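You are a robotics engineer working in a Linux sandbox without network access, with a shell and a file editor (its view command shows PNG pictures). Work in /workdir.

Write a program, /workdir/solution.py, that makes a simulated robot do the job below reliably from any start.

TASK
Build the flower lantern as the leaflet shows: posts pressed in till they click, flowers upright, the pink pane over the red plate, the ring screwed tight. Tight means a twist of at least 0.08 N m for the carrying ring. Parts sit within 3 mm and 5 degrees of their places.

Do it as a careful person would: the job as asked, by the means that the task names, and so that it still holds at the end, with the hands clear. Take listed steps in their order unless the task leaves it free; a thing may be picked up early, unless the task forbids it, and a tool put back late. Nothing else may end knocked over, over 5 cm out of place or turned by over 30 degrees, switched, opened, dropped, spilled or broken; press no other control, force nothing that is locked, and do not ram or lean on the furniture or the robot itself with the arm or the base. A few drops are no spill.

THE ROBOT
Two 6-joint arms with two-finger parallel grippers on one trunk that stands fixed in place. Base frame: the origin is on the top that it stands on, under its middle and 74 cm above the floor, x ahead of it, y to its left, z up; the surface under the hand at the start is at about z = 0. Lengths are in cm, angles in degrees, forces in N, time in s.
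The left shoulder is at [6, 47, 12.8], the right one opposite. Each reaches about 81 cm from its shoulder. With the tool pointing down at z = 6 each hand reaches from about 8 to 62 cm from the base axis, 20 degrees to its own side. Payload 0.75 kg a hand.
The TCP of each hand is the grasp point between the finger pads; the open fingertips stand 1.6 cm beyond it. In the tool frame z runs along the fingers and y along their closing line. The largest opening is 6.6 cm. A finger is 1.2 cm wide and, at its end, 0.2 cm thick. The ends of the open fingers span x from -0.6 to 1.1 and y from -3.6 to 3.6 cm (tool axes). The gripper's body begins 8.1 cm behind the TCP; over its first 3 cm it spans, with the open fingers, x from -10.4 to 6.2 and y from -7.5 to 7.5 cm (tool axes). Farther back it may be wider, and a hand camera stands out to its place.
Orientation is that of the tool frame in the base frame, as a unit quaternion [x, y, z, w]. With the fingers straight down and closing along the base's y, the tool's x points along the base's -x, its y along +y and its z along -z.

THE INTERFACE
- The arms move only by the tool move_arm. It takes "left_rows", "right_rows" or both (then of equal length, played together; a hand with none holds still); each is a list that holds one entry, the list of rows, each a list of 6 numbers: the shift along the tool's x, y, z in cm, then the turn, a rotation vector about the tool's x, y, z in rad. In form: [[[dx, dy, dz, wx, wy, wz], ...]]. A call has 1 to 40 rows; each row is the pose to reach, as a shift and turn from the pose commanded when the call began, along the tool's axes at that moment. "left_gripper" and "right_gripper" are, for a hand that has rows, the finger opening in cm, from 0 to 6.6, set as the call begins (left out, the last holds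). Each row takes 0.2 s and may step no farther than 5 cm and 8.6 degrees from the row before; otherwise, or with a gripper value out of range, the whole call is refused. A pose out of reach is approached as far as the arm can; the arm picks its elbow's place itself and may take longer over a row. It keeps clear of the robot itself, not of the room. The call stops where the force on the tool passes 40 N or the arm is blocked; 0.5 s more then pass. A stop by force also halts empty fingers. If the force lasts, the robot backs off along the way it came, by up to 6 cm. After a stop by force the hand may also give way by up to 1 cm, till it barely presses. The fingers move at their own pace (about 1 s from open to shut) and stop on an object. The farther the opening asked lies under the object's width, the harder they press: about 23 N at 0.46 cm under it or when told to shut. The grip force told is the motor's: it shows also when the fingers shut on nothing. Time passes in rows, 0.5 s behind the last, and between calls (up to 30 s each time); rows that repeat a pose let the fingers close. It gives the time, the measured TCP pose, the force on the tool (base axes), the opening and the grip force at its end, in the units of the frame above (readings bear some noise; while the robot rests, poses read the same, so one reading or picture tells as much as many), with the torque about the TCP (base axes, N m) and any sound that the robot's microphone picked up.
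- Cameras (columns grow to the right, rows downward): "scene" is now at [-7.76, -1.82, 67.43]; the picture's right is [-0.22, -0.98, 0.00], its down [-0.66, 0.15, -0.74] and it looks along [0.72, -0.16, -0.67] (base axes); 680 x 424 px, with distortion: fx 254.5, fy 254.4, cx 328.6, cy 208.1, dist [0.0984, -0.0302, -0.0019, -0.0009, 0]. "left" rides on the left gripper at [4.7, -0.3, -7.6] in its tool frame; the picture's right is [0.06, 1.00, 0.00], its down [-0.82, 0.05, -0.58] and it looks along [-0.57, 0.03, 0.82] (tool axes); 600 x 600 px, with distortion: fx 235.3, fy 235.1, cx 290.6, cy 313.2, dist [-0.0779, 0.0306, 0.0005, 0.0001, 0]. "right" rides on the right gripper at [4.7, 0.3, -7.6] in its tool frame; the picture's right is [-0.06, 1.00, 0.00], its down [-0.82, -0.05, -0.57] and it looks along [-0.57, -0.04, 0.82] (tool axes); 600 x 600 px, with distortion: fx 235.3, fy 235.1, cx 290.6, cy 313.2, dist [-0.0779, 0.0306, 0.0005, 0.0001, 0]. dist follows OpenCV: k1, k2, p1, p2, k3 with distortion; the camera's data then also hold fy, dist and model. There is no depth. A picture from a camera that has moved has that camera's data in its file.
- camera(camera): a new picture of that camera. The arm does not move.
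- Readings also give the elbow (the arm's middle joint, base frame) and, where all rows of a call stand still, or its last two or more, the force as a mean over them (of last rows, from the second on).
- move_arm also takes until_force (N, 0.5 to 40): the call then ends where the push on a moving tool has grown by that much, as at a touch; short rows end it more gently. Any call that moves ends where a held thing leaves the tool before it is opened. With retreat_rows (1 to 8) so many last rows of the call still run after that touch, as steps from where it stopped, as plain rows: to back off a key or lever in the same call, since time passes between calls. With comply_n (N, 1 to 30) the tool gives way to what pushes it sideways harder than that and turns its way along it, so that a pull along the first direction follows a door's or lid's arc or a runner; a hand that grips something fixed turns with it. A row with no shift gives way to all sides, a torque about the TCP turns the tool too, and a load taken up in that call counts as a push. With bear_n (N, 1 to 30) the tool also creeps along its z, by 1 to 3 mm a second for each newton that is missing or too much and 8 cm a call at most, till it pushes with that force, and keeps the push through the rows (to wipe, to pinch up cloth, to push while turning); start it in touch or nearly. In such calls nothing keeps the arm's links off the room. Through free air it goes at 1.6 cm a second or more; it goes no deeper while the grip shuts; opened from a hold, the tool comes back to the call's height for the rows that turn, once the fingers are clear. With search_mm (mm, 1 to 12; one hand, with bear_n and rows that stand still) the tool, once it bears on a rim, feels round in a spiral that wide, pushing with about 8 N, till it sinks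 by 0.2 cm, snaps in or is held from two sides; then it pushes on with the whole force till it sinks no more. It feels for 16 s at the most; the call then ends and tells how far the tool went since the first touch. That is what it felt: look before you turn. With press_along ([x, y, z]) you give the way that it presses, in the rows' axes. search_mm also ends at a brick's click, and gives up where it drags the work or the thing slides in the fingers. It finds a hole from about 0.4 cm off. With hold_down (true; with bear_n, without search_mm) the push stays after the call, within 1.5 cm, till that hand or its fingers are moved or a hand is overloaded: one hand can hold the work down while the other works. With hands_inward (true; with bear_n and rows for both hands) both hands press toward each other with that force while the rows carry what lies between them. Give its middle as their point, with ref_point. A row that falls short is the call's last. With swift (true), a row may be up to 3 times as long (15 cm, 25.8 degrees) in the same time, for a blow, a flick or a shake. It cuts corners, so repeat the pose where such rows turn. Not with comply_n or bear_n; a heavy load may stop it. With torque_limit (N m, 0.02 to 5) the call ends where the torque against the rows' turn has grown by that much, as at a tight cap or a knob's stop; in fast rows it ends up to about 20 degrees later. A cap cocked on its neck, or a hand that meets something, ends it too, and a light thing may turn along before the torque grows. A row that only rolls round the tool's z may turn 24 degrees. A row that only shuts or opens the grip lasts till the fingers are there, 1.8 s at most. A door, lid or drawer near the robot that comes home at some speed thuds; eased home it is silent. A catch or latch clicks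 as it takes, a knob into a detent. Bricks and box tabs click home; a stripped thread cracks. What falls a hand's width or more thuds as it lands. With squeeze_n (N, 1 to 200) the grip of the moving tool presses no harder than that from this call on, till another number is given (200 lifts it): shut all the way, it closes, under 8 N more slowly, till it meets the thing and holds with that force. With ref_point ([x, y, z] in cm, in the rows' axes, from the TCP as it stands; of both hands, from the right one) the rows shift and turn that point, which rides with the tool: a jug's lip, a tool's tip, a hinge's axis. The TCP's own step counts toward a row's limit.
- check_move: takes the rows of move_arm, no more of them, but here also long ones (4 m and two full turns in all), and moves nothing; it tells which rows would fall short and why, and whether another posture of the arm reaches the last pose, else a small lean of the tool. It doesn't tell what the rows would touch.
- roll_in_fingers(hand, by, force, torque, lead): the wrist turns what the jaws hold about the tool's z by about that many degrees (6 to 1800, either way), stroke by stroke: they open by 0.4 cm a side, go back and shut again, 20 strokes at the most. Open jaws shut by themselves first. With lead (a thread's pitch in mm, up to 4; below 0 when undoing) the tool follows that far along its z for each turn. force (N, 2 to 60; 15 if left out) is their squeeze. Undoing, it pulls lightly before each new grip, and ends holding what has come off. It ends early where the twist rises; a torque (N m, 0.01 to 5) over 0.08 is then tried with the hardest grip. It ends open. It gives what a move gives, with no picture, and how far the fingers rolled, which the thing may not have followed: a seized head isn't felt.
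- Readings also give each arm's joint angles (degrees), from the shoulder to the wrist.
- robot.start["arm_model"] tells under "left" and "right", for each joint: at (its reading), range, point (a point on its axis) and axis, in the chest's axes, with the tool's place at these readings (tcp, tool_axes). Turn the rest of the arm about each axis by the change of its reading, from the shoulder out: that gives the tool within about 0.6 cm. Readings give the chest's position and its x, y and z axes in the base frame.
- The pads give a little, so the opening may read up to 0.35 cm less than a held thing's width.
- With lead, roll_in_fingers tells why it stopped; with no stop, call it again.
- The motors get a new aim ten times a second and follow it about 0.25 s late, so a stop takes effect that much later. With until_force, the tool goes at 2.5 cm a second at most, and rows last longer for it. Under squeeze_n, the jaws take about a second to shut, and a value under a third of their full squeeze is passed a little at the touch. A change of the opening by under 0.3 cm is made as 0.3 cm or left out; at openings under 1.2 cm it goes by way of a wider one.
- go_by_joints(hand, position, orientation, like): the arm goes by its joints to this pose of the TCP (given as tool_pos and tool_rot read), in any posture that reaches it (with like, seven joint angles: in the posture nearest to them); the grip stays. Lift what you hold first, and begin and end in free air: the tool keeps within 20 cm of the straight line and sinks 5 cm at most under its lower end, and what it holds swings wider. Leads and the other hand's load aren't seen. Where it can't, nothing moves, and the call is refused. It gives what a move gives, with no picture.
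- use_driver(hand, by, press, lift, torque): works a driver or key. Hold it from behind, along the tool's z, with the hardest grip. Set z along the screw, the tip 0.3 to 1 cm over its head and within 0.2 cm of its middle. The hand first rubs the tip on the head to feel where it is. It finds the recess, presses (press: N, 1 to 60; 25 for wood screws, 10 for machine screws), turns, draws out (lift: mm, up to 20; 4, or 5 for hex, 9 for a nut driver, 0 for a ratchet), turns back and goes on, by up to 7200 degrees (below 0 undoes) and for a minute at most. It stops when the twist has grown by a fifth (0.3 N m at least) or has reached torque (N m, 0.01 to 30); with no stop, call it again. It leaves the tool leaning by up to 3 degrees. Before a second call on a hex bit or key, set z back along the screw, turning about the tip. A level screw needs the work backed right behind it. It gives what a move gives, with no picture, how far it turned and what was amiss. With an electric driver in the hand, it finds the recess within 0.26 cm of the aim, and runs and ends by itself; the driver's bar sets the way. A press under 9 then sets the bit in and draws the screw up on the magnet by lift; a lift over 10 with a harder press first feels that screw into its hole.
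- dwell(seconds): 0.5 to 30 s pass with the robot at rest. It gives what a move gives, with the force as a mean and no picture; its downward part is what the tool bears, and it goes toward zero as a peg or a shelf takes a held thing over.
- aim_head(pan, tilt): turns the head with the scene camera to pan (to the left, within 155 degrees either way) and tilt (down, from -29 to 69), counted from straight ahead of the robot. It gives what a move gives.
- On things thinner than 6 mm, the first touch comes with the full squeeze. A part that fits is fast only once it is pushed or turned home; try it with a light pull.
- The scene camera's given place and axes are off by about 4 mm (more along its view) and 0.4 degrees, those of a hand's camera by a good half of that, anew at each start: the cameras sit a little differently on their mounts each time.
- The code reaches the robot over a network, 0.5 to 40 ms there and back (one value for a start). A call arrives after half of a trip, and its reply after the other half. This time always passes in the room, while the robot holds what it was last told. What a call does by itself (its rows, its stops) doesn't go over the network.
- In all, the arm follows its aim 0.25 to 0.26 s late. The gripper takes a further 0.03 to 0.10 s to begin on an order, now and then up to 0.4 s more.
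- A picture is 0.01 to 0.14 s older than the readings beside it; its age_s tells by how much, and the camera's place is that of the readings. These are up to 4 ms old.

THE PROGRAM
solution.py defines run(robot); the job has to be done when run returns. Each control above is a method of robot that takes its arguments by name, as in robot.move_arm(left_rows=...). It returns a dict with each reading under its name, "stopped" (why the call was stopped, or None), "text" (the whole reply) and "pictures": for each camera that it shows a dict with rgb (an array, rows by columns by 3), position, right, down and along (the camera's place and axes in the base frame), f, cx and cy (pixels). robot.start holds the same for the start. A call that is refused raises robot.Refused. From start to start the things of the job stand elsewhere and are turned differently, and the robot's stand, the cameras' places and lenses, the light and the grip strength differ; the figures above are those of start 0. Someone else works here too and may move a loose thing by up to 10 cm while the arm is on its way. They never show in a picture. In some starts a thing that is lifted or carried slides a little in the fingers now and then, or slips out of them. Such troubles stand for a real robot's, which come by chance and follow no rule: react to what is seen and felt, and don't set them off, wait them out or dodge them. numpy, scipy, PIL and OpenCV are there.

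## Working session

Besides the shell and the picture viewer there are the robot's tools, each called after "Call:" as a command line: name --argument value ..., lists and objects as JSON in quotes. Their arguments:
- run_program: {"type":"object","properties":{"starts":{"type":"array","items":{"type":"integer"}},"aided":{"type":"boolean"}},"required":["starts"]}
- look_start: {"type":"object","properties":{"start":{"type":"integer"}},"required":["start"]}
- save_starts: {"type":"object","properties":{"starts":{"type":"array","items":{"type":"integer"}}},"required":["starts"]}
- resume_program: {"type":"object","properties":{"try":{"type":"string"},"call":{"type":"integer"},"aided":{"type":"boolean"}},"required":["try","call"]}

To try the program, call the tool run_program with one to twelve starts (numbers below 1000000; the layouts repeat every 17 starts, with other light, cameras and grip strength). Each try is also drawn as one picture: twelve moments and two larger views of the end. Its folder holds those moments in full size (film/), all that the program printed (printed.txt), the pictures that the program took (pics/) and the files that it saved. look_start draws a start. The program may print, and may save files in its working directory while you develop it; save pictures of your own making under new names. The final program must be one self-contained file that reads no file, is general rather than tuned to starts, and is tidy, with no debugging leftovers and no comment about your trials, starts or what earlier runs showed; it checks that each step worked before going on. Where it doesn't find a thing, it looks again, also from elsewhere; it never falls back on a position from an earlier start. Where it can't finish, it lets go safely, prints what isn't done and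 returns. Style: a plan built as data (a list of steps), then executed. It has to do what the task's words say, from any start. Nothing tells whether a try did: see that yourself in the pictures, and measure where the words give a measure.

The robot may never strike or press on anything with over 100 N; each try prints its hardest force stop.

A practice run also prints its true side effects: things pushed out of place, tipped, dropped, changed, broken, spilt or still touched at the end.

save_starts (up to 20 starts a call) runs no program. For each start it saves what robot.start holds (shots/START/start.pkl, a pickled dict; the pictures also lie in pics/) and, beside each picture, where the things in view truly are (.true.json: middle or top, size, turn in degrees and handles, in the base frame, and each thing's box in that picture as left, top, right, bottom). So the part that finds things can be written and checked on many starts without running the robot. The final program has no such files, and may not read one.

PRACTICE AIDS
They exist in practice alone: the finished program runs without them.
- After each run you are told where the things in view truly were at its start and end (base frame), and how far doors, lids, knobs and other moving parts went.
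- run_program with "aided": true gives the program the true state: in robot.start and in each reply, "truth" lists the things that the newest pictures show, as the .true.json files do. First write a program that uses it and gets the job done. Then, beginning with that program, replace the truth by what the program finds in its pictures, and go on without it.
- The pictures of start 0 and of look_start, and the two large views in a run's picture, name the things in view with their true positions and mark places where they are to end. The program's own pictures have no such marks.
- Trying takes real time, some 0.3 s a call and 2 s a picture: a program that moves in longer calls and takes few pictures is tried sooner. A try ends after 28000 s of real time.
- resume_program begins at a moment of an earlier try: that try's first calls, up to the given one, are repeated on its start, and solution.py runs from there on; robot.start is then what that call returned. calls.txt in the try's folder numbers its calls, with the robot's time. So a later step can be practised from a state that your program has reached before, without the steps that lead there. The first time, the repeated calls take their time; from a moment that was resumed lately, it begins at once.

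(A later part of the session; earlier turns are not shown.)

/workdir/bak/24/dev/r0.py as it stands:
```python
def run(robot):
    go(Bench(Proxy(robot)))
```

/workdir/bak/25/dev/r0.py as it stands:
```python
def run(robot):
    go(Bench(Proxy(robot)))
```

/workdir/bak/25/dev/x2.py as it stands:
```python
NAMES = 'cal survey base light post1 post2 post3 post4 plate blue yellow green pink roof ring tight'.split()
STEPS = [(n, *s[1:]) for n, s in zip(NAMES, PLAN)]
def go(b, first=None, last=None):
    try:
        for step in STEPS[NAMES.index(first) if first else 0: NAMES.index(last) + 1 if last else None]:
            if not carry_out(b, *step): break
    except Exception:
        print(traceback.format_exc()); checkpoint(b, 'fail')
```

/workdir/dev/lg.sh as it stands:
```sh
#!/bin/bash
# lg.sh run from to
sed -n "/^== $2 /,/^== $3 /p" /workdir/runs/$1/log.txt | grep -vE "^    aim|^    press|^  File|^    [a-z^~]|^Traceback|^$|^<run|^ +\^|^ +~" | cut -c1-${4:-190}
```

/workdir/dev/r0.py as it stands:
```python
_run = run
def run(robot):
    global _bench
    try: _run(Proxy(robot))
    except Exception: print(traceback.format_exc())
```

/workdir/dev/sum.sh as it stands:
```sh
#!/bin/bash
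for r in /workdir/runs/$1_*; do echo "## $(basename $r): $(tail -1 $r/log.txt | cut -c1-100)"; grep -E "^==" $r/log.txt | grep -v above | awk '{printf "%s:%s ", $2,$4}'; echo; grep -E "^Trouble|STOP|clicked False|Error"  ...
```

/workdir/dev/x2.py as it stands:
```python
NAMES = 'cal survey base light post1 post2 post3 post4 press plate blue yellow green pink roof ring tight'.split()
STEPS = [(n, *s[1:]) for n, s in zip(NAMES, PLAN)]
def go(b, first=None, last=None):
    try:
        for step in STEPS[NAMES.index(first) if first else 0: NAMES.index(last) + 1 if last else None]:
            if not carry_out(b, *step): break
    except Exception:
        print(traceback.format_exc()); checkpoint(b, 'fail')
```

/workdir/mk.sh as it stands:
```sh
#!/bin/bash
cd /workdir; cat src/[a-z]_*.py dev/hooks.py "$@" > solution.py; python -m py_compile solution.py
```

```bash
cd /workdir; cat runs/037_start39/log.txt | grep -vE "^    aim|refit|joint" | sed 's/ base \[.*//' | cut -c1-150
```

```text
resuming (np.float64(21.235769833766906), '033_start39', 'above_ring')
== above_ring call 931 clock 1004 real 31 cpu 3
  rel gold [ 0.07  0.35 21.3 ] lean 9.8 err [ 0.17  0.15 -0.3 ] tilt 13 foot [20.2, 25.3]
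  rel gold [-0.12  0.49 21.5 ] lean 1.7 err [-0.12 -0.01 -0.2 ] tilt 2 foot [20.7, 25.1]
  dip [ 0.21  0.13 -0.17] [3.3, 4.0, 9.7] [ 0.02  0.84  0.31 -0.05  0.08 -0.01] ecc [ 0.02 -0.06]
  turned [ 0.15 -0.02 -0.19] [-10.7, -12.5, -4.5] [ 0.05  0.56  0.74  0.03 -0.35  0.16]
  rel gold [-0.22  0.29 20.71] lean 9.5 err [-0.02 -0.31 -0.09] tilt 7 foot [19.7, 24.4]
  nut [ 0.04  0.11 -0.04]
  rel gold [-0.17  0.36 21.2 ] lean 8.5 err [ 0.03 -0.34 -0.1 ] tilt 7 foot [20.1, 24.9]
  nut [0.09 0.36 0.44]
  rel gold [-0.11  0.45 21.8 ] lean 8.8 err [-0.01 -0.35 -0.1 ] tilt 8 foot [20.7, 25.5]
  rel gold [ 0.08 -0.09 21.45] lean 0.8 err [-0.12 -0.19 -0.05] tilt 1 foot [20.5, 24.9]
  dip [ 0.    0.07 -0.08] [-6.4, -7.3, -0.9] [-0.06  1.09  0.05 -0.24  0.06  0.33] ecc [-0.08 -0.06]
  turned [ 0.27 -0.49 -0.  ] [1.1, -0.5, 9.1] [ 0.42  0.99  0.32 -0.29 -0.56  1.19]
  rel gold [-0.73 -0.34 20.41] lean 9.8 err [-0.33 -0.54 -0.39] tilt 3 foot [19.7, 24.2]
  nut [ 0.21 -0.29 -0.33]
  rel gold [-0.95  0.04 20.45] lean 2.4 err [-0.65 -0.26 -0.45] tilt 3 foot [19.8, 24.3]
  nut [-0.06 -0.02 -0.3 ]
  rel gold [-0.   -0.21 20.46] lean 0.7 err [ 0.1  -0.31 -0.04] tilt 0 foot [19.6, 23.9]
  accept [-0.02 -0.04  0.03  0.21  0.07 -3.54]
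== ring call 994 clock 1100 real 273 cpu 25
  regrip [ 0.17 -0.05 -0.03  0.16 -0.14 -0.04] 0.48
  turned 180 twist 0.04 [-0.14  1.04 -0.01  0.09  0.08  0.31] [ 39.32 -11.44  22.73]
  regrip [ 0.01  0.02 -0.12 -0.29 -0.05  0.1 ] 0.48
  turned 180 twist 0.05 [ 0.3   1.02  0.08 -0.   -0.05  0.05] [ 39.46 -11.47  22.69]
  regrip [-0.05  0.03  0.7   0.79 -0.49  0.08] 0.34
  turned 180 twist 0.03 [ 0.35  0.76  0.42  0.08 -0.19  0.38] [ 39.51 -11.47  23.45]
  regrip [-0.1  -0.01  0.05  0.25 -0.27  0.04] 0.22
  turned 180 twist 0.03 [ 0.46  1.    0.11  0.24 -0.13  0.31] [ 39.34 -11.69  22.84]
  regrip [-0.01 -0.01 -0.12 -0.19 -0.17  0.08] 0.22
  turned 180 twist 0.04 [ 0.57  1.02  0.24 -0.04  0.17  0.19] [ 39.39 -11.82  22.71]
  regrip [ 0.04  0.   -0.02  0.11  0.14 -0.05] 0.22
  turned 180 twist 0.05 [ 0.34  1.    0.1  -0.13  0.2   0.55] [ 39.3  -11.81  22.76]
  regrip [ 0.06  0.07 -0.18 -0.01  0.07  0.38] 0.22
   [1088] STOP stopped in row 37 (right hand): the torque grew by the amount asked; the commanded pose is now the measured one
  turned 179 twist 0.00 [0.   1.   0.45 0.   0.   0.  ] [ 39.51 -11.83  22.62]
    twist 0.08 wind 0.71 q 66.6 22.63202362290506
    twist 0.05 wind 1.02 q 67.8 22.629388364688555
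    twist 0.08 wind 1.02 q 69.3 22.63047927373051
    twist 0.08 wind 0.87 q 70.9 22.631432681774715
    twist 0.12 wind 0.93 q 72.4 22.631384433289163
    twist 0.12 wind 0.89 q 73.9 22.631363594678238
    twist 0.13 wind 1.06 q 75.2 22.641361805679193
    twist 0.15 wind 1.30 q 76.5 22.64227227534086
    twist 0.18 wind 1.23 q 78.1 22.6422148117807
    twist 0.12 wind 1.56 q 79.3 22.642964141545214
    twist 0.17 wind 1.00 q 81.3 22.642968985132843
  rel gold [-0.   -0.18 19.92] lean 2.1 err [ 0.1  -0.28 -0.28] tilt 0 foot [19.2, 23.5]
  ring height [ 0.08 -0.11 -0.1 ]
== tight call 1108 clock 1347 real 763 cpu 29
```

```bash
cd /workdir; ./mk.sh dev/x2.py dev/r0.py; mkdir -p bak/29; cp -r src bak/29/
```

```text
(no output)
```

Call:
run_program --starts '[34,42,43,44,45,46,47,48,49,50,52,53]' --aided true

```text
start 34: the program ran to its end; ended at 1302 s after 897 calls; force stops 1, the hardest at 41 N; side effects: ln ring is still touched; picture: runs/038_start34/film.png
truly, at the start (base frame, cm): lantern base middle [42.7, -1.8, 1.2], turned 169.0 degrees; blue flower pane middle [41.5, 21.2, 6.5], turned 86.0 degrees; yellow flower pane middle [54.3, 20.4, 6.5], turned 86.0 degrees; green flower pane middle [35.1, 21.6, 6.5], turned 86.0 degrees; pink flower pane middle [47.9, 20.8, 6.5], turned 86.0 degrees; lantern roof middle [49.1, -38.2, 4.3], turned 85.0 degrees; grooved corner post middle [37.5, -43.0, 7.5], turned 86.0 degrees; grooved corner post middle [37.9, -37.4, 7.5], turned 86.0 degrees; grooved corner post middle [38.4, -31.9, 7.5], turned 86.0 degrees; grooved corner post middle [38.8, -26.3, 7.5], turned 86.0 degrees; carrying ring middle [39.6, 33.3, 3.1], turned 86.0 degrees; flower lantern leaflet middle [17.5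, -8.7, 13.3], turned 90.0 degrees; post rack board middle [47.1, -35.3, 1.2], turned 86.0 degrees; pane rack board middle [45.2, 26.0, 1.4], turned 86.0 degrees
truly, at the end (base frame, cm): lantern base middle [39.7, -11.2, 1.2], turned -179.0 degrees; blue flower pane middle [39.7, -16.0, 8.0], turned 1.0 degrees; yellow flower pane middle [44.4, -11.2, 8.0], turned 91.0 degrees; green flower pane middle [35.0, -11.3, 8.0], turned 91.0 degrees; pink flower pane middle [39.6, -6.6, 8.0], turned 1.0 degrees; lantern roof middle [41.4, -2.6, 16.5], turned -170.0 degrees; grooved corner post middle [35.1, -16.1, 7.6], turned 92.0 degrees; grooved corner post middle [34.9, -6.7, 7.6], turned 92.0 degrees; grooved corner post middle [44.5, -15.9, 7.6], turned 92.0 degrees; grooved corner post middle [44.3, -6.5, 7.6], turned 91.0 degrees; carrying ring middle [41.8, -2.1, 21.7], turned 156.0 degrees; flower lantern leaflet middle [17.5, -8.7, 13.3], turned 90.0 degrees; pane rack board middle [45.2, 26.0, 1.4], turned 86.0 degrees; post rack board middle [47.1, -35.3, 1.2], turned 86.0 degrees

start 42: the program ran to its end; ended at 1242 s after 803 calls; force stops 0; side effects: none; picture: runs/038_start42/film.png
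truly, at the start (base frame, cm): lantern base middle [42.8, -7.3, 1.2], turned -11.0 degrees; flameless votive light middle [44.4, 6.1, 2.5], turned 8.0 degrees; blue flower pane middle [44.0, 21.1, 6.5], turned 97.0 degrees; yellow flower pane middle [56.7, 22.7, 6.5], turned 97.0 degrees; green flower pane middle [37.6, 20.3, 6.5], turned 97.0 degrees; pink flower pane middle [50.3, 21.9, 6.5], turned 97.0 degrees; lantern roof middle [51.2, -32.2, 4.3], turned -85.0 degrees; grooved corner post middle [38.5, -42.8, 7.5], turned 88.0 degrees; grooved corner post middle [38.6, -37.2, 7.5], turned 88.0 degrees; grooved corner post middle [38.8, -31.6, 7.5], turned 88.0 degrees; grooved corner post middle [39.0, -26.0, 7.5], turned 88.0 degrees; carrying ring middle [38.8, 35.4, 1.5], turned 93.0 degrees; flower lantern leaflet middle [16.4, -5.4, 13.3], turned 87.0 degrees; pane rack board middle [46.7, 26.5, 1.4], turned 97.0 degrees; post rack board middle [47.7, -34.6, 1.2], turned 88.0 degrees
truly, at the end (base frame, cm): lantern base middle [38.8, -10.6, 1.2], turned -2.0 degrees; blue flower pane middle [38.9, -5.8, 8.0], turned -2.0 degrees; yellow flower pane middle [34.1, -10.4, 8.0], turned 88.0 degrees; pink flower pane middle [38.6, -15.3, 8.0], turned -2.0 degrees; lantern roof middle [38.8, -10.6, 16.6], turned -93.0 degrees; grooved corner post middle [33.9, -15.1, 7.6], turned 89.0 degrees; grooved corner post middle [34.2, -5.7, 7.6], turned 88.0 degrees; grooved corner post middle [43.6, -6.0, 7.6], turned 88.0 degrees; carrying ring middle [38.8, -10.6, 21.4], turned 150.0 degrees; post rack board middle [47.7, -34.6, 1.2], turned 88.0 degrees; pane rack board middle [46.6, 26.5, 1.4], turned 97.0 degrees

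start 43: the program ran to its end; ended at 1276 s after 792 calls; force stops 0; side effects: none; picture: runs/038_start43/film.png
truly, at the start (base frame, cm): lantern base middle [49.6, -4.9, 1.2], turned 61.0 degrees; flameless votive light middle [31.5, 1.4, 2.5], turned 178.0 degrees; blue flower pane middle [43.1, 19.0, 6.5], turned 90.0 degrees; yellow flower pane middle [55.9, 19.0, 6.5], turned 90.0 degrees; green flower pane middle [36.7, 19.0, 6.5], turned 90.0 degrees; pink flower pane middle [49.5, 19.0, 6.5], turned 90.0 degrees; lantern roof middle [49.9, -39.1, 4.3], turned 25.0 degrees; grooved corner post middle [37.3, -42.0, 7.5], turned 92.0 degrees; grooved corner post middle [37.2, -36.4, 7.5], turned 92.0 degrees; grooved corner post middle [37.0, -30.8, 7.5], turned 92.0 degrees; grooved corner post middle [36.8, -25.2, 7.5], turned 92.0 degrees; carrying ring middle [48.3, 33.2, 1.5], turned -23.0 degrees; flower lantern leaflet middle [16.8, -8.1, 13.3], turned 91.0 degrees; pane rack board middle [46.5, 24.0, 1.4], turned 90.0 degrees; post rack board middle [46.1, -33.4, 1.2], turned 92.0 degrees
truly, at the end (base frame, cm): lantern base middle [38.4, -10.0, 1.2], turned 79.0 degrees; blue flower pane middle [33.7, -9.1, 8.0], turned 79.0 degrees; yellow flower pane middle [37.4, -14.6, 8.0], turned -11.0 degrees; green flower pane middle [39.3, -5.3, 8.0], turned -11.0 degrees; lantern roof middle [38.4, -9.8, 16.6], turned 79.0 degrees; grooved corner post middle [32.8, -13.6, 7.6], turned 80.0 degrees; grooved corner post middle [34.6, -4.4, 7.6], turned 79.0 degrees; grooved corner post middle [43.8, -6.2, 7.6], turned 79.0 degrees; carrying ring middle [38.5, -9.8, 21.4], turned 134.0 degrees; post rack board middle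 [46.1, -33.4, 1.2], turned 92.0 degrees; pane rack board middle [46.5, 24.0, 1.4], turned 90.0 degrees; flower lantern leaflet middle [16.8, -8.1, 13.3], turned 91.0 degrees

start 44: the program ran to its end; ended at 1380 s after 870 calls; force stops 0; side effects: none; picture: runs/038_start44/film.png
truly, at the start (base frame, cm): lantern base middle [49.6, -2.1, 1.2], turned -115.0 degrees; flameless votive light middle [31.8, 25.0, 3.0], turned 71.0 degrees; blue flower pane middle [44.5, 19.9, 6.5], turned 97.0 degrees; yellow flower pane middle [57.2, 21.4, 6.5], turned 97.0 degrees; green flower pane middle [38.1, 19.1, 6.5], turned 97.0 degrees; pink flower pane middle [50.8, 20.7, 6.5], turned 97.0 degrees; lantern roof middle [52.1, -29.3, 4.3], turned 66.0 degrees; grooved corner post middle [36.8, -42.7, 7.5], turned 88.0 degrees; grooved corner post middle [37.1, -37.2, 7.5], turned 88.0 degrees; grooved corner post middle [37.3, -31.6, 7.5], turned 88.0 degrees; grooved corner post middle [37.5, -26.0, 7.5], turned 88.0 degrees; carrying ring middle [40.4, 31.4, 3.1], turned 97.0 degrees; post rack board middle [46.2, -34.7, 1.2], turned 88.0 degrees; flower lantern leaflet middle [18.3, -5.2, 13.3], turned 86.0 degrees; pane rack board middle [47.2, 25.3, 1.4], turned 97.0 degrees
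truly, at the end (base frame, cm): lantern base middle [38.5, -10.1, 1.2], turned -98.0 degrees; green flower pane middle [38.0, -14.7, 8.0], turned -8.0 degrees; pink flower pane middle [33.9, -9.4, 8.0], turned 82.0 degrees; lantern roof middle [38.7, -10.0, 16.6], turned 81.0 degrees; grooved corner post middle [33.3, -14.1, 7.6], turned 83.0 degrees; grooved corner post middle [34.6, -4.8, 7.6], turned 83.0 degrees; carrying ring middle [38.7, -10.0, 21.4], turned -87.0 degrees; post rack board middle [46.2, -34.7, 1.2], turned 88.0 degrees; pane rack board middle [47.2, 25.3, 1.4], turned 97.0 degrees; flower lantern leaflet middle [18.3, -5.2, 13.3], turned 86.0 degrees

start 45: the program ran to its end; ended at 1319 s after 842 calls; force stops 0; side effects: none; picture: runs/038_start45/film.png
truly, at the start (base frame, cm): lantern base middle [44.0, -6.7, 1.2], turned -171.0 degrees; flameless votive light middle [61.0, 16.3, 3.0], turned 16.0 degrees; blue flower pane middle [41.8, 19.8, 6.5], turned 94.0 degrees; yellow flower pane middle [54.6, 20.6, 6.5], turned 94.0 degrees; green flower pane middle [35.4, 19.3, 6.5], turned 94.0 degrees; pink flower pane middle [48.2, 20.2, 6.5], turned 94.0 degrees; lantern roof middle [51.8, -29.8, 4.3], turned 118.0 degrees; grooved corner post middle [38.4, -41.3, 7.5], turned 86.0 degrees; grooved corner post middle [38.8, -35.7, 7.5], turned 86.0 degrees; grooved corner post middle [39.2, -30.1, 7.5], turned 86.0 degrees; grooved corner post middle [39.6, -24.5, 7.5], turned 86.0 degrees; carrying ring middle [42.0, 33.4, 1.5], turned -33.0 degrees; flower lantern leaflet middle [17.0, -6.9, 13.3], turned 93.0 degrees; pane rack board middle [44.9, 25.0, 1.4], turned 94.0 degrees; post rack board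 middle [48.0, -33.6, 1.2], turned 86.0 degrees
truly, at the end (base frame, cm): lantern base middle [39.0, -10.8, 1.2], turned 177.0 degrees; blue flower pane middle [38.7, -15.6, 8.0], turned -3.0 degrees; green flower pane middle [34.2, -10.6, 8.0], turned 87.0 degrees; pink flower pane middle [39.2, -6.2, 8.0], turned -3.0 degrees; lantern roof middle [39.0, -10.9, 16.6], turned 176.0 degrees; grooved corner post middle [34.0, -15.3, 7.6], turned 87.0 degrees; grooved corner post middle [34.5, -5.9, 7.6], turned 88.0 degrees; grooved corner post middle [43.9, -6.4, 7.6], turned 87.0 degrees; carrying ring middle [39.0, -10.9, 21.4], turned 145.0 degrees; post rack board middle [48.0, -33.6, 1.2], turned 86.0 degrees; pane rack board middle [44.8, 25.0, 1.4], turned 94.0 degrees; flower lantern leaflet middle [17.0, -6.9, 13.3], turned 93.0 degrees

start 46: the program ran to its end; ended at 1440 s after 948 calls; force stops 0; side effects: none; picture: runs/038_start46/film.png
truly, at the start (base frame, cm): lantern base middle [48.9, -9.8, 1.2], turned -115.0 degrees; flameless votive light middle [33.7, 40.5, 2.5], turned -109.0 degrees; blue flower pane middle [43.8, 18.8, 6.5], turned 94.0 degrees; yellow flower pane middle [56.5, 19.7, 6.5], turned 94.0 degrees; green flower pane middle [37.4, 18.3, 6.5], turned 94.0 degrees; pink flower pane middle [50.1, 19.3, 6.5], turned 94.0 degrees; lantern roof middle [51.5, -37.5, 4.3], turned 108.0 degrees; grooved corner post middle [36.5, -42.2, 7.5], turned 83.0 degrees; grooved corner post middle [37.2, -36.7, 7.5], turned 83.0 degrees; grooved corner post middle [37.9, -31.1, 7.5], turned 83.0 degrees; grooved corner post middle [38.7, -25.6, 7.5], turned 83.0 degrees; carrying ring middle [47.9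, 31.0, 1.5], turned 94.0 degrees; flower lantern leaflet middle [16.9, -8.8, 13.3], turned 89.0 degrees; post rack board middle [46.5, -35.0, 1.2], turned 83.0 degrees
truly, at the end (base frame, cm): lantern base middle [39.2, -12.3, 1.2], turned -92.0 degrees; yellow flower pane middle [39.5, -7.6, 8.0], turned -2.0 degrees; green flower pane middle [39.1, -17.0, 8.0], turned -3.0 degrees; pink flower pane middle [34.6, -12.1, 8.0], turned 88.0 degrees; lantern roof middle [39.4, -12.2, 16.6], turned 177.0 degrees; grooved corner post middle [34.4, -16.8, 7.6], turned 88.0 degrees; grooved corner post middle [34.8, -7.4, 7.6], turned 88.0 degrees; grooved corner post middle [44.2, -7.8, 7.6], turned 88.0 degrees; carrying ring middle [39.4, -12.2, 21.4], turned 95.0 degrees; post rack board middle [46.5, -35.0, 1.2], turned 83.0 degrees; pane rack board middle [46.7, 24.0, 1.4], turned 94.0 degrees; flower lantern leaflet middle [16.9, -8.8, 13.3], turned 89.0 degrees

start 47: the program ran to its end; ended at 1238 s after 795 calls; force stops 0; side effects: none; picture: runs/038_start47/film.png
truly, at the start (base frame, cm): lantern base middle [50.2, -1.0, 1.2], turned 42.0 degrees; flameless votive light middle [36.8, 5.2, 2.5], turned 87.0 degrees; blue flower pane middle [42.0, 20.2, 6.5], turned 88.0 degrees; yellow flower pane middle [54.8, 19.9, 6.5], turned 88.0 degrees; green flower pane middle [35.6, 20.4, 6.5], turned 88.0 degrees; pink flower pane middle [48.4, 20.0, 6.5], turned 88.0 degrees; lantern roof middle [51.0, -28.9, 4.3], turned 14.0 degrees; grooved corner post middle [39.9, -40.9, 7.5], turned 88.0 degrees; grooved corner post middle [40.1, -35.3, 7.5], turned 88.0 degrees; grooved corner post middle [40.3, -29.7, 7.5],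 turned 88.0 degrees; grooved corner post middle [40.5, -24.1, 7.5], turned 88.0 degrees; carrying ring middle [50.3, 33.8, 1.5], turned 144.0 degrees; flower lantern leaflet middle [19.8, -10.4, 13.3], turned 86.0 degrees; post rack board middle [49.2, -32.8, 1.2], turned 88.0 degrees; pane rack board middle [45.5, 25.1, 1.4], turned 88.0 degrees
truly, at the end (base frame, cm): lantern base middle [39.8, -11.2, 1.2], turned 0.0 degrees; blue flower pane middle [39.9, -6.4, 8.0], turned 0.0 degrees; yellow flower pane middle [35.1, -11.1, 8.0], turned 90.0 degrees; pink flower pane middle [39.9, -15.7, 8.0], turned 0.0 degrees; lantern roof middle [39.7, -11.0, 16.6], turned 0.0 degrees; grooved corner post middle [35.1, -15.8, 7.6], turned 90.0 degrees; grooved corner post middle [35.1, -6.4, 7.6], turned 90.0 degrees; grooved corner post middle [44.5, -6.4, 7.6], turned 90.0 degrees; carrying ring middle [39.7, -11.0, 21.4], turned -33.0 degrees; post rack board middle [49.2, -32.8, 1.2], turned 88.0 degrees; pane rack board middle [45.5, 25.1, 1.4], turned 88.0 degrees; flower lantern leaflet middle [19.8, -10.4, 13.3], turned 86.0 degrees

start 48: the program ran to its end; ended at 1307 s after 794 calls; force stops 0; side effects: none; picture: runs/038_start48/film.png
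truly, at the start (base frame, cm): lantern base middle [40.1, -4.5, 1.2], turned 83.0 degrees; flameless votive light middle [44.6, 42.5, 2.5], turned -89.0 degrees; blue flower pane middle [43.1, 19.0, 6.5], turned 90.0 degrees; yellow flower pane middle [55.9, 19.0, 6.5], turned 90.0 degrees; green flower pane middle [36.7, 19.0, 6.5], turned 90.0 degrees; pink flower pane middle [49.5, 19.0, 6.5], turned 90.0 degrees; lantern roof middle [49.7, -34.1, 4.3], turned -106.0 degrees; grooved corner post middle [36.7, -42.6, 7.5], turned 81.0 degrees; grooved corner post middle [37.5, -37.0, 7.5], turned 81.0 degrees; grooved corner post middle [38.3, -31.5, 7.5], turned 81.0 degrees; grooved corner post middle [39.2, -26.0, 7.5], turned 81.0 degrees; carrying ring middle [42.9, 33.5, 1.5], turned -154.0 degrees; flower lantern leaflet middle [19.0, 0.2, 13.3], turned 93.0 degrees; pane rack board middle [46.5, 24.0, 1.4], turned 90.0 degrees; post rack board middle [46.8, -35.6, 1.2], turned 81.0 degrees
truly, at the end (base frame, cm): lantern base middle [38.7, -11.6, 1.2], turned 88.0 degrees; blue flower pane middle [33.9, -11.4, 8.0], turned 89.0 degrees; yellow flower pane middle [38.4, -16.2, 8.0], turned -2.0 degrees; green flower pane middle [38.7, -6.9, 8.0], turned -2.0 degrees; lantern roof middle [38.7, -11.4, 16.6], turned -92.0 degrees; grooved corner post middle [33.8, -16.1, 7.6], turned 89.0 degrees; grooved corner post middle [34.0, -6.8, 7.6], turned 89.0 degrees; grooved corner post middle [43.4, -7.0, 7.6], turned 89.0 degrees; carrying ring middle [38.7, -11.4, 21.4], turned -31.0 degrees; post rack board middle [46.8, -35.6, 1.2], turned 81.0 degrees; pane rack board middle [46.5, 24.0, 1.4], turned 90.0 degrees

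start 49: the program ran to its end; ended at 1248 s after 766 calls; force stops 0; side effects: none; picture: runs/038_start49/film.png
truly, at the start (base frame, cm): lantern base middle [49.1, -7.7, 1.2], turned -101.0 degrees; flameless votive light middle [36.0, 31.6, 3.4], turned 76.0 degrees; blue flower pane middle [43.6, 18.2, 6.5], turned 93.0 degrees; yellow flower pane middle [56.4, 18.8, 6.5], turned 93.0 degrees; green flower pane middle [37.2, 17.9, 6.5], turned 93.0 degrees; pink flower pane middle [50.0, 18.5, 6.5], turned 93.0 degrees; lantern roof middle [51.4, -28.7, 4.3], turned 179.0 degrees; grooved corner post middle [36.9, -40.8, 7.5], turned 89.0 degrees; grooved corner post middle [36.9, -35.2, 7.5], turned 89.0 degrees; grooved corner post middle [37.0, -29.6, 7.5], turned 89.0 degrees; grooved corner post middle [37.1, -24.0, 7.5], turned 89.0 degrees; carrying ring middle [44.4, 31.7, 1.5], turned -140.0 degrees; flower lantern leaflet middle [18.1, -1.5, 13.3], turned 88.0 degrees; pane rack board middle [46.7, 23.4, 1.4], turned 93.0 degrees; post rack board middle [46.0, -32.5, 1.2], turned 89.0 degrees
truly, at the end (base frame, cm): lantern base middle [38.8, -9.9, 1.2], turned -94.0 degrees; yellow flower pane middle [39.2, -5.3, 8.0], turned -4.0 degrees; green flower pane middle [38.4, -14.7, 8.0], turned -4.0 degrees; pink flower pane middle [34.1, -9.6, 8.0], turned 86.0 degrees; lantern roof middle [38.9, -9.9, 16.6], turned 175.0 degrees; grooved corner post middle [33.8, -14.3, 7.6], turned 86.0 degrees; grooved corner post middle [34.5, -4.9, 7.6], turned 86.0 degrees; grooved corner post middle [43.9, -5.6, 7.6], turned 87.0 degrees; carrying ring middle [38.9, -9.9, 21.4], turned 144.0 degrees; post rack board middle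 [45.9, -32.5, 1.2], turned 90.0 degrees; pane rack board middle [46.7, 23.4, 1.4], turned 93.0 degrees

start 50: the program ran to its end; ended at 1226 s after 757 calls; force stops 0; side effects: none; picture: runs/038_start50/film.png
truly, at the start (base frame, cm): lantern base middle [43.2, -3.8, 1.2], turned -45.0 degrees; flameless votive light middle [61.7, -7.2, 2.5], turned -110.0 degrees; blue flower pane middle [44.3, 19.4, 6.5], turned 89.0 degrees; yellow flower pane middle [57.1, 19.2, 6.5], turned 89.0 degrees; green flower pane middle [37.9, 19.5, 6.5], turned 89.0 degrees; pink flower pane middle [50.7, 19.3, 6.5], turned 89.0 degrees; lantern roof middle [52.2, -34.1, 4.3], turned 86.0 degrees; grooved corner post middle [37.6, -41.4, 7.5], turned 86.0 degrees; grooved corner post middle [38.0, -35.8, 7.5], turned 86.0 degrees; grooved corner post middle [38.5, -30.2, 7.5], turned 86.0 degrees; grooved corner post middle [38.9, -24.6, 7.5], turned 86.0 degrees; carrying ring middle [44.5, 31.7, 1.5], turned 146.0 degrees; flower lantern leaflet middle [17.2, -0.7, 13.3], turned 87.0 degrees; post rack board middle [47.2, -33.7, 1.2], turned 86.0 degrees; pane rack board middle [47.8, 24.4, 1.4], turned 89.0 degrees
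truly, at the end (base frame, cm): lantern base middle [39.4, -11.6, 1.2], turned -2.0 degrees; blue flower pane middle [39.5, -6.8, 8.0], turned -2.0 degrees; yellow flower pane middle [34.7, -11.4, 8.0], turned 88.0 degrees; pink flower pane middle [39.3, -16.2, 8.0], turned -2.0 degrees; lantern roof middle [39.4, -11.5, 16.6], turned 87.0 degrees; grooved corner post middle [34.6, -16.1, 7.6], turned 88.0 degrees; grooved corner post middle [34.9, -6.7, 7.6], turned 88.0 degrees; grooved corner post middle [44.3, -6.9, 7.6], turned 89.0 degrees; carrying ring middle [39.4, -11.5, 21.4], turned -9.0 degrees; post rack board middle [47.2, -33.7, 1.2], turned 86.0 degrees; pane rack board middle [47.8, 24.4, 1.4], turned 89.0 degrees

start 52: the program ran to its end; ended at 1450 s after 910 calls; force stops 0; side effects: none; picture: runs/038_start52/film.png
truly, at the start (base frame, cm): lantern base middle [43.1, -5.1, 1.2], turned -74.0 degrees; flameless votive light middle [34.9, 32.1, 3.4], turned 145.0 degrees; blue flower pane middle [44.8, 18.8, 6.5], turned 95.0 degrees; yellow flower pane middle [57.6, 20.1, 6.5], turned 95.0 degrees; green flower pane middle [38.5, 18.2, 6.5], turned 95.0 degrees; pink flower pane middle [51.2, 19.5, 6.5], turned 95.0 degrees; lantern roof middle [50.7, -38.2, 4.3], turned 64.0 degrees; grooved corner post middle [37.2, -41.4, 7.5], turned 90.0 degrees; grooved corner post middle [37.2, -35.8, 7.5], turned 90.0 degrees; grooved corner post middle [37.2, -30.2, 7.5], turned 90.0 degrees; grooved corner post middle [37.2, -24.6, 7.5], turned 90.0 degrees; carrying ring middle [41.1, 30.5, 3.1], turned 95.0 degrees; flower lantern leaflet middle [19.0, -5.2, 13.3], turned 89.0 degrees; post rack board middle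 [46.2, -33.0, 1.2], turned 90.0 degrees
truly, at the end (base frame, cm): lantern base middle [38.6, -11.1, 1.2], turned -92.0 degrees; yellow flower pane middle [38.9, -6.3, 8.0], turned -2.0 degrees; green flower pane middle [38.4, -15.8, 8.0], turned -2.0 degrees; pink flower pane middle [33.9, -11.0, 8.0], turned 88.0 degrees; lantern roof middle [38.7, -11.0, 16.6], turned 87.0 degrees; grooved corner post middle [33.8, -15.6, 7.6], turned 88.0 degrees; grooved corner post middle [34.1, -6.2, 7.6], turned 89.0 degrees; grooved corner post middle [43.5, -6.5, 7.6], turned 88.0 degrees; carrying ring middle [38.7, -11.0, 21.4], turned -51.0 degrees; post rack board middle [46.2, -33.0, 1.2], turned 90.0 degrees; pane rack board middle [47.7, 24.2, 1.4], turned 96.0 degrees; flower lantern leaflet middle [19.0, -5.2, 13.3], turned 89.0 degrees

start 53: the program ran to its end; ended at 1419 s after 860 calls; force stops 0; side effects: none; picture: runs/038_start53/film.png
truly, at the start (base frame, cm): lantern base middle [40.7, -3.2, 1.2], turned -141.0 degrees; flameless votive light middle [50.6, 36.3, 3.4], turned 19.0 degrees; blue flower pane middle [43.1, 19.8, 6.5], turned 88.0 degrees; yellow flower pane middle [55.9, 19.4, 6.5], turned 88.0 degrees; green flower pane middle [36.7, 20.0, 6.5], turned 88.0 degrees; pink flower pane middle [49.5, 19.6, 6.5], turned 88.0 degrees; lantern roof middle [48.1, -30.9, 4.3], turned -22.0 degrees; grooved corner post middle [36.9, -41.0, 7.5], turned 89.0 degrees; grooved corner post middle [37.0, -35.4, 7.5], turned 89.0 degrees; grooved corner post middle [37.1, -29.8, 7.5], turned 89.0 degrees; grooved corner post middle [37.2, -24.2, 7.5], turned 89.0 degrees; carrying ring middle [40.8, 31.9, 3.1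], turned 88.0 degrees; flower lantern leaflet middle [18.3, -8.8, 13.3], turned 92.0 degrees; pane rack board middle [46.6, 24.7, 1.4], turned 88.0 degrees; post rack board middle [46.0, -32.7, 1.2], turned 89.0 degrees
truly, at the end (base frame, cm): lantern base middle [37.3, -7.2, 1.2], turned -114.0 degrees; yellow flower pane middle [39.2, -2.9, 8.0], turned -23.0 degrees; green flower pane middle [35.5, -11.6, 8.0], turned -24.0 degrees; pink flower pane middle [33.0, -5.4, 8.0], turned 66.0 degrees; lantern roof middle [37.4, -7.2, 16.6], turned -24.0 degrees; grooved corner post middle [31.2, -9.7, 7.6], turned 67.0 degrees; grooved corner post middle [34.9, -1.1, 7.6], turned 67.0 degrees; grooved corner post middle [43.6, -4.8, 7.6], turned 67.0 degrees; carrying ring middle [37.4, -7.1, 21.4], turned -56.0 degrees; post rack board middle [46.0, -32.7, 1.2], turned 89.0 degrees; pane rack board middle [46.6, 24.7, 1.4], turned 88.0 degrees; flower lantern leaflet middle [18.3, -8.8, 13.3], turned 92.0 degrees
```

```bash
cd /workdir; dev/sum.sh 038
```

```text
## 038_start34: Not done: set the ring on its stud; screw the ring tight
cal:44 survey:64 base:83 light:121 post1:162 post2:204 post3:240 post4:303 press:315 plate:325 blue:387 yellow:447 green:515 pink:579 roof:622 trouble653:653 trouble852:852 trouble873:873 trouble894:894 
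      1   clicked False
      1    [653] STOP stopped in row 5 (left hand): the held thing left the tool; the commanded pose is now the measured one
      1 Trouble in trying to set the ring on its stud: the part has slipped from the fingers
      3 Trouble in trying to set the ring on its stud: the lantern is not where it was
      1    [897] STOP stopped in row 11 (right hand): the force on the tool passed its limit at 41 N (the readings are from after the stop); the commanded pos
      1 Trouble in withdrawing the right hand: the right arm was stopped: stopped in row 11 (right hand): the force on the tool passed its limit at 41 N (the 
## 038_start42: The lantern is built.
cal:44 survey:64 base:82 light:115 post1:154 post2:197 post3:246 post4:285 press:320 plate:323 blue:386 yellow:446 green:508 pink:570 roof:613 ring:696 tight:801 
      3   clicked False
## 038_start43: The lantern is built.
cal:44 survey:64 base:84 light:135 post1:179 post2:216 post3:253 post4:297 press:297 plate:311 blue:373 yellow:439 green:504 pink:565 roof:613 ring:680 tight:790 
## 038_start44: The lantern is built.
cal:44 survey:64 base:84 light:115 post1:154 post2:205 post3:239 post4:277 press:277 plate:283 trouble334:334 blue:402 yellow:462 green:524 pink:586 roof:630 ring:744 tight:868 
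      1 Trouble in trying to slide in the blue pane: the lantern is not where it was
## 038_start45: The lantern is built.
cal:44 survey:65 base:83 light:137 post1:219 post2:261 post3:299 post4:366 press:366 plate:376 blue:439 yellow:505 green:575 pink:638 roof:682 ring:744 tight:840 
## 038_start46: The lantern is built.
cal:44 survey:65 base:84 light:174 post1:227 post2:297 post3:335 post4:399 press:399 plate:405 blue:466 yellow:598 green:661 pink:723 roof:774 ring:843 tight:946 
## 038_start47: The lantern is built.
cal:44 survey:64 base:82 light:115 post1:171 post2:224 post3:258 post4:295 press:295 plate:298 blue:362 yellow:424 trouble479:479 green:526 pink:587 roof:634 ring:692 tight:793 
      1 Trouble in trying to slide in the green pane: the lantern is not where it was
## 038_start48: The lantern is built.
cal:44 survey:64 base:85 light:173 post1:213 post2:250 post3:286 post4:325 press:325 plate:339 blue:399 yellow:459 green:519 pink:579 roof:619 ring:682 tight:792 
## 038_start49: The lantern is built.
cal:44 survey:64 base:84 light:117 post1:155 post2:193 post3:228 post4:266 press:277 plate:283 blue:345 yellow:408 green:469 pink:530 trouble535:535 roof:601 ring:665 tight:764 
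      1   clicked False
      1 Trouble in trying to put on the roof: the part is not where it was
## 038_start50: The lantern is built.
cal:44 survey:65 base:85 light:120 post1:162 post2:197 post3:246 post4:284 press:284 plate:287 blue:351 yellow:413 green:477 pink:536 roof:580 ring:642 tight:755 
## 038_start52: The lantern is built.
cal:44 survey:64 trouble68:68 base:107 light:178 post1:218 post2:258 post3:304 post4:342 press:342 plate:348 blue:408 yellow:472 green:543 pink:606 roof:656 trouble670:670 ring:807 tight:908 
      1 Trouble in trying to bring the base to the workplace: the part is not where it was
      1 Trouble in trying to set the ring on its stud: the fingers have missed the part
## 038_start53: The lantern is built.
cal:44 survey:64 trouble68:68 trouble93:93 base:132 light:178 post1:214 post2:252 post3:290 post4:326 press:326 plate:332 blue:421 yellow:486 green:549 pink:610 roof:655 ring:736 tight:858 
      2 Trouble in trying to bring the base to the workplace: the part is not where it was
```

```bash
cd /workdir; dev/lg.sh 038_start34 roof trouble852 170 | grep -vE "refit wood|joint|  survey|^again" | sed 's/ base \[.*//' | head -120
```

```text
== roof call 622 clock 902 real 1966 cpu 163
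  choose left cost 1.45 tilt 50 heading -3
  choose left cost 1.45 tilt 50 heading -3
  refit gold [133] [0.86] 0.86 [-0.06 -0.17  0.03  0.1   0.11 -0.59]
  examine 133 trust 0.86 gold [39.36 33.18  1.16] yaw 86.5 lean 0.6 | true c [39.6, 33.3, 3.1] yaw 86.0 tilt 0 foot [0.9, 5.2] dxy [-0.24 -0.14]
  choose left cost 1.00 tilt 50 heading -4
  refit gold [134, 133] [0.84] 0.84 [ 0.02  0.01  0.01  0.07  0.14 -0.31]
  refit gold [134] [0.86] 0.86 [ 0.    0.   -0.    0.    0.01 -0.  ]
  examine 134 trust 0.86 gold [39.38 33.19  1.17] yaw 86.0 lean 0.8 | true c [39.6, 33.3, 3.1] yaw 86.0 tilt 0 foot [0.9, 5.2] dxy [-0.19 -0.13]
  at grasp [ 0.03 -0.11  0.05 -0.03 -0.08 -0.05]
  gap 3.17 33.0 [ 0.15 -0.04  0.06  0.16 -0.25 -0.22]
  refit gold [135] [0.61 0.62] 0.62 [ 0.28 -0.02 -0.44 -1.48  2.38 -0.06]
  examine 135 trust 0.62 gold [37.67 33.38  1.87] yaw 90.0 lean 92.4 | true c [40.0, 33.4, 1.5] yaw 90.0 tilt 101 foot [0.2, 2.9] dxy [-0.21 -0.03]
  choose left cost 0.81 tilt 3 heading 0
  refit gold [136] [0.55 0.65] 0.65 [ 0.   -0.04  0.24  2.28  8.19  0.35]
  examine 136 trust 0.65 gold [37.67 33.33  2.12] yaw 90.4 lean 100.6 | true c [40.0, 33.4, 1.5] yaw 90.0 tilt 101 foot [0.2, 2.9] dxy [-0.24 -0.05]
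  choose left cost 0.43 tilt 6 heading 0
  refit gold [137, 136] [0.65 0.64 0.63] 0.65 [ 0.01  0.01 -0.04  0.15  1.49 -0.04]
  refit gold [137] [0.63 0.62] 0.63 [-0.   -0.   -0.    0.   -0.01 -0.01]
  examine 137 trust 0.63 gold [37.68 33.35  2.05] yaw 90.2 lean 102.1 | true c [40.0, 33.4, 1.5] yaw 90.0 tilt 101 foot [0.2, 2.9] dxy [-0.24 -0.04]
  at grasp [ 0.05 -0.03 -0.05 -0.3  -0.   -0.32]
  gap 1.69 32.4 [ 0.08 -0.03 -0.1  -0.29 -0.12 -0.21]
   [653] STOP stopped in row 5 (left hand): the held thing left the tool; the commanded pose is now the measured one
Trouble in trying to set the ring on its stud: the part has slipped from the fingers
                 for twist in between(np.zeros(6), offset(b, a), np.repeat([step, 3 * step], 3))], **options)
== trouble653 call 653 clock 954 real 2042 cpu 169
  choose left cost 0.81 tilt 6 heading 2
  refit gold [145] [0.61 0.61] 0.61 [ 0.08 -0.1  -0.18 -0.49  1.15 -0.73]
  examine 145 trust 0.61 gold [37.17 33.38  2.  ] yaw 91.2 lean 101.8 | true c [39.5, 33.5, 1.5] yaw 91.0 tilt 101 foot [0.2, 2.9] dxy [-0.25 -0.07]
  choose left cost 0.36 tilt 7 heading 1
  refit gold [146, 145] [0.62 0.62 0.59] 0.62 [ 0.    0.04  0.03  0.01 -0.   -0.72]
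  refit gold [146] [0.64 0.64] 0.64 [-0.    0.    0.    0.   -0.01 -0.05]
  examine 146 trust 0.64 gold [37.17 33.43  2.05] yaw 90.5 lean 101.9 | true c [39.5, 33.5, 1.5] yaw 91.0 tilt 101 foot [0.2, 2.9] dxy [-0.24 -0.05]
  at grasp [ 0.05 -0.06  0.   -0.04 -0.11  0.12]
  gap 1.69 33.1 [ 0.05 -0.04  0.02  0.09 -0.23  0.23]
  choose right cost 2.97 tilt 36 heading -22
  refit gold [147] [0.69 0.7  0.58 0.36] 0.69 [ 0.09  0.24 -0.02  0.56  0.37  0.82]
  examine 147 trust 0.69 gold [38.31  0.45 18.3 ] yaw -20.7 lean 35.6 | true c [37.8, -0.5, 20.0] yaw -21.0 tilt 35 foot [17.6, 22.4] dxy [-0.05 -0.16]
  choose right cost 2.73 tilt 36 heading -21
  refit gold [148, 147] [0.64 0.67 0.54 0.35] 0.67 [-0.1  -0.1   0.09 -0.63 -0.07  0.53]
  refit gold [148] [0.68 0.7  0.39 0.44] 0.70 [ 0.   -0.02  0.02  0.05  0.12 -0.01]
  examine 148 trust 0.70 gold [38.28  0.32 18.38] yaw -20.2 lean 35.2 | true c [37.9, -0.6, 20.0] yaw -21.0 tilt 35 foot [17.6, 22.4] dxy [-0.16 -0.18]
  at grasp [-0.03  0.11  0.05  0.06 -0.26  0.38]
  gap 0.44 33.0 [ 0.1   0.11  0.   -0.28 -0.16  0.25]
== above_ring call 706 clock 1044 real 2196 cpu 180
  refit gold [149, 150] [0.51 0.55 0.51 0.27] 0.55 [-0.27  0.15 -0.01  2.74  0.72 -0.76]
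  rel gold [ 0.09  0.65 22.07] lean 2.2 err [ 0.19  0.05 -0.03] tilt 1 foot [21.1, 25.5]
  refit gold [151, 152] [0.55 0.53 0.51 0.49] 0.55 [ 0.01  0.01 -0.02  0.08  0.26  0.52]
  rel gold [ 0.1  -0.19 21.37] lean 3.2 err [ 0.2   0.11 -0.03] tilt 1 foot [20.4, 24.8]
  dip [-0.12 -0.05 -0.09] [-6.6, -6.0, 0.4] [ 0.04  1.34 -0.39 -0.07  0.34  0.15] ecc [-0.24 -0.03]
  turned [ 0.25 -0.06 -0.27] [6.2, 5.1, 10.3] [ 0.16  0.82  0.14 -0.   -0.18  0.48]
  refit gold [153, 154] [0.34 0.52 0.42 0.49] 0.60 [ 0.23  0.77  0.4  20.67 -4.97  2.14]
  rel gold [ 0.3  -0.3  20.75] lean 23.1 err [ 0.2   0.2  -0.05] tilt 10 foot [19.5, 24.4]
  nut [0.64 0.62 0.14]
  refit gold [155, 156] [0.55 0.57 0.5  0.44] 0.57 [-0.04  0.02  0.09  1.13  0.45 -0.05]
  rel gold [ 0.21 -0.4  21.04] lean 24.6 err [0.11 0.2  0.04] tilt 10 foot [19.7, 24.6]
  nut [0.63 0.57 0.45]
  refit gold [157, 158] [0.57 0.6  0.6  0.4 ] 0.60 [-0.49 -0.12 -0.11 -2.61  5.68  4.88]
  rel gold [-0.21 -0.57 21.19] lean 22.0 err [-0.01  0.13 -0.01] tilt 10 foot [20.0, 24.9]
  refit gold [159, 160] [0.48 0.53 0.39 0.49] 0.53 [ 0.16  0.23  0.02  3.87 -3.31 -1.16]
  rel gold [ 0.01 -0.03 21.36] lean 7.3 err [ 0.01 -0.03 -0.04] tilt 12 foot [20.1, 25.1]
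  dip [ 0.   -0.08 -0.11] [-2.0, -2.1, 4.0] [-0.03  1.11 -0.05 -0.19  0.03  0.35] ecc [-0.81  0.08]
  turned [ 0.36  0.12 -0.04] [-4.4, -4.8, 4.4] [-0.02  1.13 -0.15  0.13  0.06  0.47]
  refit gold [161, 162] [0.68 0.69 0.63 0.61] 0.74 [-0.02  0.15  0.09  6.43  3.68 -1.53]
  rel gold [-0.02 -0.62 20.83] lean 19.1 err [ 0.08 -0.02 -0.07] tilt 15 foot [19.6, 24.5]
  nut [0.36 0.21 0.16]
  refit gold [163, 164] [0.73 0.71 0.67 0.51] 0.73 [-0.04  0.05  0.05 -0.18 -0.04 -0.33]
  rel gold [-0.16 -0.59 20.99] lean 19.0 err [-0.06  0.01 -0.01] tilt 15 foot [19.7, 24.6]
  nut [0.3  0.31 0.32]
  refit gold [165, 166] [0.73 0.73 0.62 0.53] 0.73 [ 0.02 -0.02 -0.06 -0.34  0.01 -0.11]
  rel gold [-0.2  -0.65 21.17] lean 19.2 err [-0.1  -0.05 -0.03] tilt 16 foot [20.0, 24.8]
  refit gold [167, 168] [0.67 0.74 0.67 0.64] 0.74 [ 0.32 -0.07 -0.01 -0.94 -5.17 -0.58]
  rel gold [ 0.04 -0.37 21.47] lean 5.1 err [ 0.14 -0.17 -0.03] tilt 7 foot [20.3, 25.1]
  dip [ 0.14 -0.03  0.07] [-5.3, -8.4, 2.8] [ 0.09  1.26  0.3   0.32  0.17 -0.26] ecc [-0.67 -0.09]
  turned [0.34 0.13 0.1 ] [-8.5, -12.4, 0.9] [ 0.12  0.98  0.73  0.29 -0.44  0.64]
  refit gold [169, 170] [0.68 0.64 0.68 0.5 ] 0.68 [-0.12  0.07  0.11  0.31  0.51  0.36]
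  rel gold [-0.05 -0.38 20.9 ] lean 11.6 err [ 0.05 -0.08 -0.  ] tilt 10 foot [19.7, 24.4]
  nut [0.23 0.12 0.16]
  refit gold [171, 172] [0.58 0.8  0.5  0.43] 0.80 [ 0.01 -0.04 -0.03  1.43  0.66  2.86]
  rel gold [ 0.09 -0.28 21.16] lean 13.1 err [ 0.09 -0.08 -0.04] tilt 11 foot [20.0, 24.7]
  nut [0.28 0.26 0.44]
  refit gold [173, 174] [0.67 0.71 0.45 0.48] 0.75 [-0.19  0.2  -0.1   5.06  4.87  1.82]
  rel gold [ 0.11 -0.4  21.35] lean 15.0 err [ 0.11 -0.1  -0.15] tilt 12 foot [20.3, 25.0]
  refit gold [175, 176] [0.69 0.72 0.63 0.46] 0.77 [ 0.36 -0.14  0.08 -2.9  -7.58 -0.36]
  rel gold [ 0.32 -0.24 21.45] lean 8.8 err [ 0.22 -0.14 -0.05] tilt 11 foot [20.3, 25.2]
  refit gold [177, 178] [0.78 0.76 0.52 0.52] 0.78 [ 0.02 -0.   -0.01 -0.05 -0.39  0.19]
  rel gold [ 0.34 -0.19 21.38] lean 9.4 err [ 0.24 -0.09 -0.12] tilt 11 foot [20.2, 25.1]
  refit gold [179, 180] [0.73 0.75 0.48 0.47] 0.75 [ 0.    0.08 -0.    0.41  0.01 -3.4 ]
  rel gold [ 0.14  0.03 21.42] lean 0.2 err [ 0.24 -0.07 -0.08] tilt 3 foot [20.4, 24.9]
  dip [ 0.11  0.08 -0.26] [-8.2, -12.1, -3.7] [ 0.09  0.88  0.04 -0.3   0.1   0.18] ecc [-0.66 -0.12]
   [832] STOP stopped in row 6 (right hand): the torque grew by the amount asked; the commanded pose is now the measured one
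  turned [ 0.24  0.12 -0.13] [2.4, 6.0, 5.2] [0.   1.   0.45 0.   0.   0.  ]
  refit gold [181, 182] [0.48 0.6  0.53 0.53] 0.60 [-0.05  0.14 -0.    0.8   1.5   3.31]
  rel gold [ 0.14 -0.14 20.53] lean 7.7 err [ 0.04 -0.04 -0.17] tilt 1 foot [19.7, 24.0]
  nut [ 0.06  0.38 -0.24]
  refit gold [183, 184] [0.47 0.45 0.49 0.5 ] 0.49 [ 0.44 -0.18 -0.36 -0.69 -4.3  -1.73]
  rel gold [ 0.02 -0.77 20.37] lean 10.3 err [ 0.02 -0.57 -1.23] tilt 4 foot [20.5, 25.0]
  nut [ 0.04 -0.01 -0.36]
  refit gold [185, 186] [0.42 0.44 0.39 0.42] 0.54 [-0.37  0.09 -0.14  1.04  5.36  1.31]
  rel gold [-0.35 -0.86 20.35] lean 10.0 err [-0.25 -0.66 -1.75] tilt 5 foot [21.1, 25.6]
Trouble in trying to set the ring on its stud: the lantern is not where it was
== trouble852 call 852 clock 1204 real 2658 cpu 218
```

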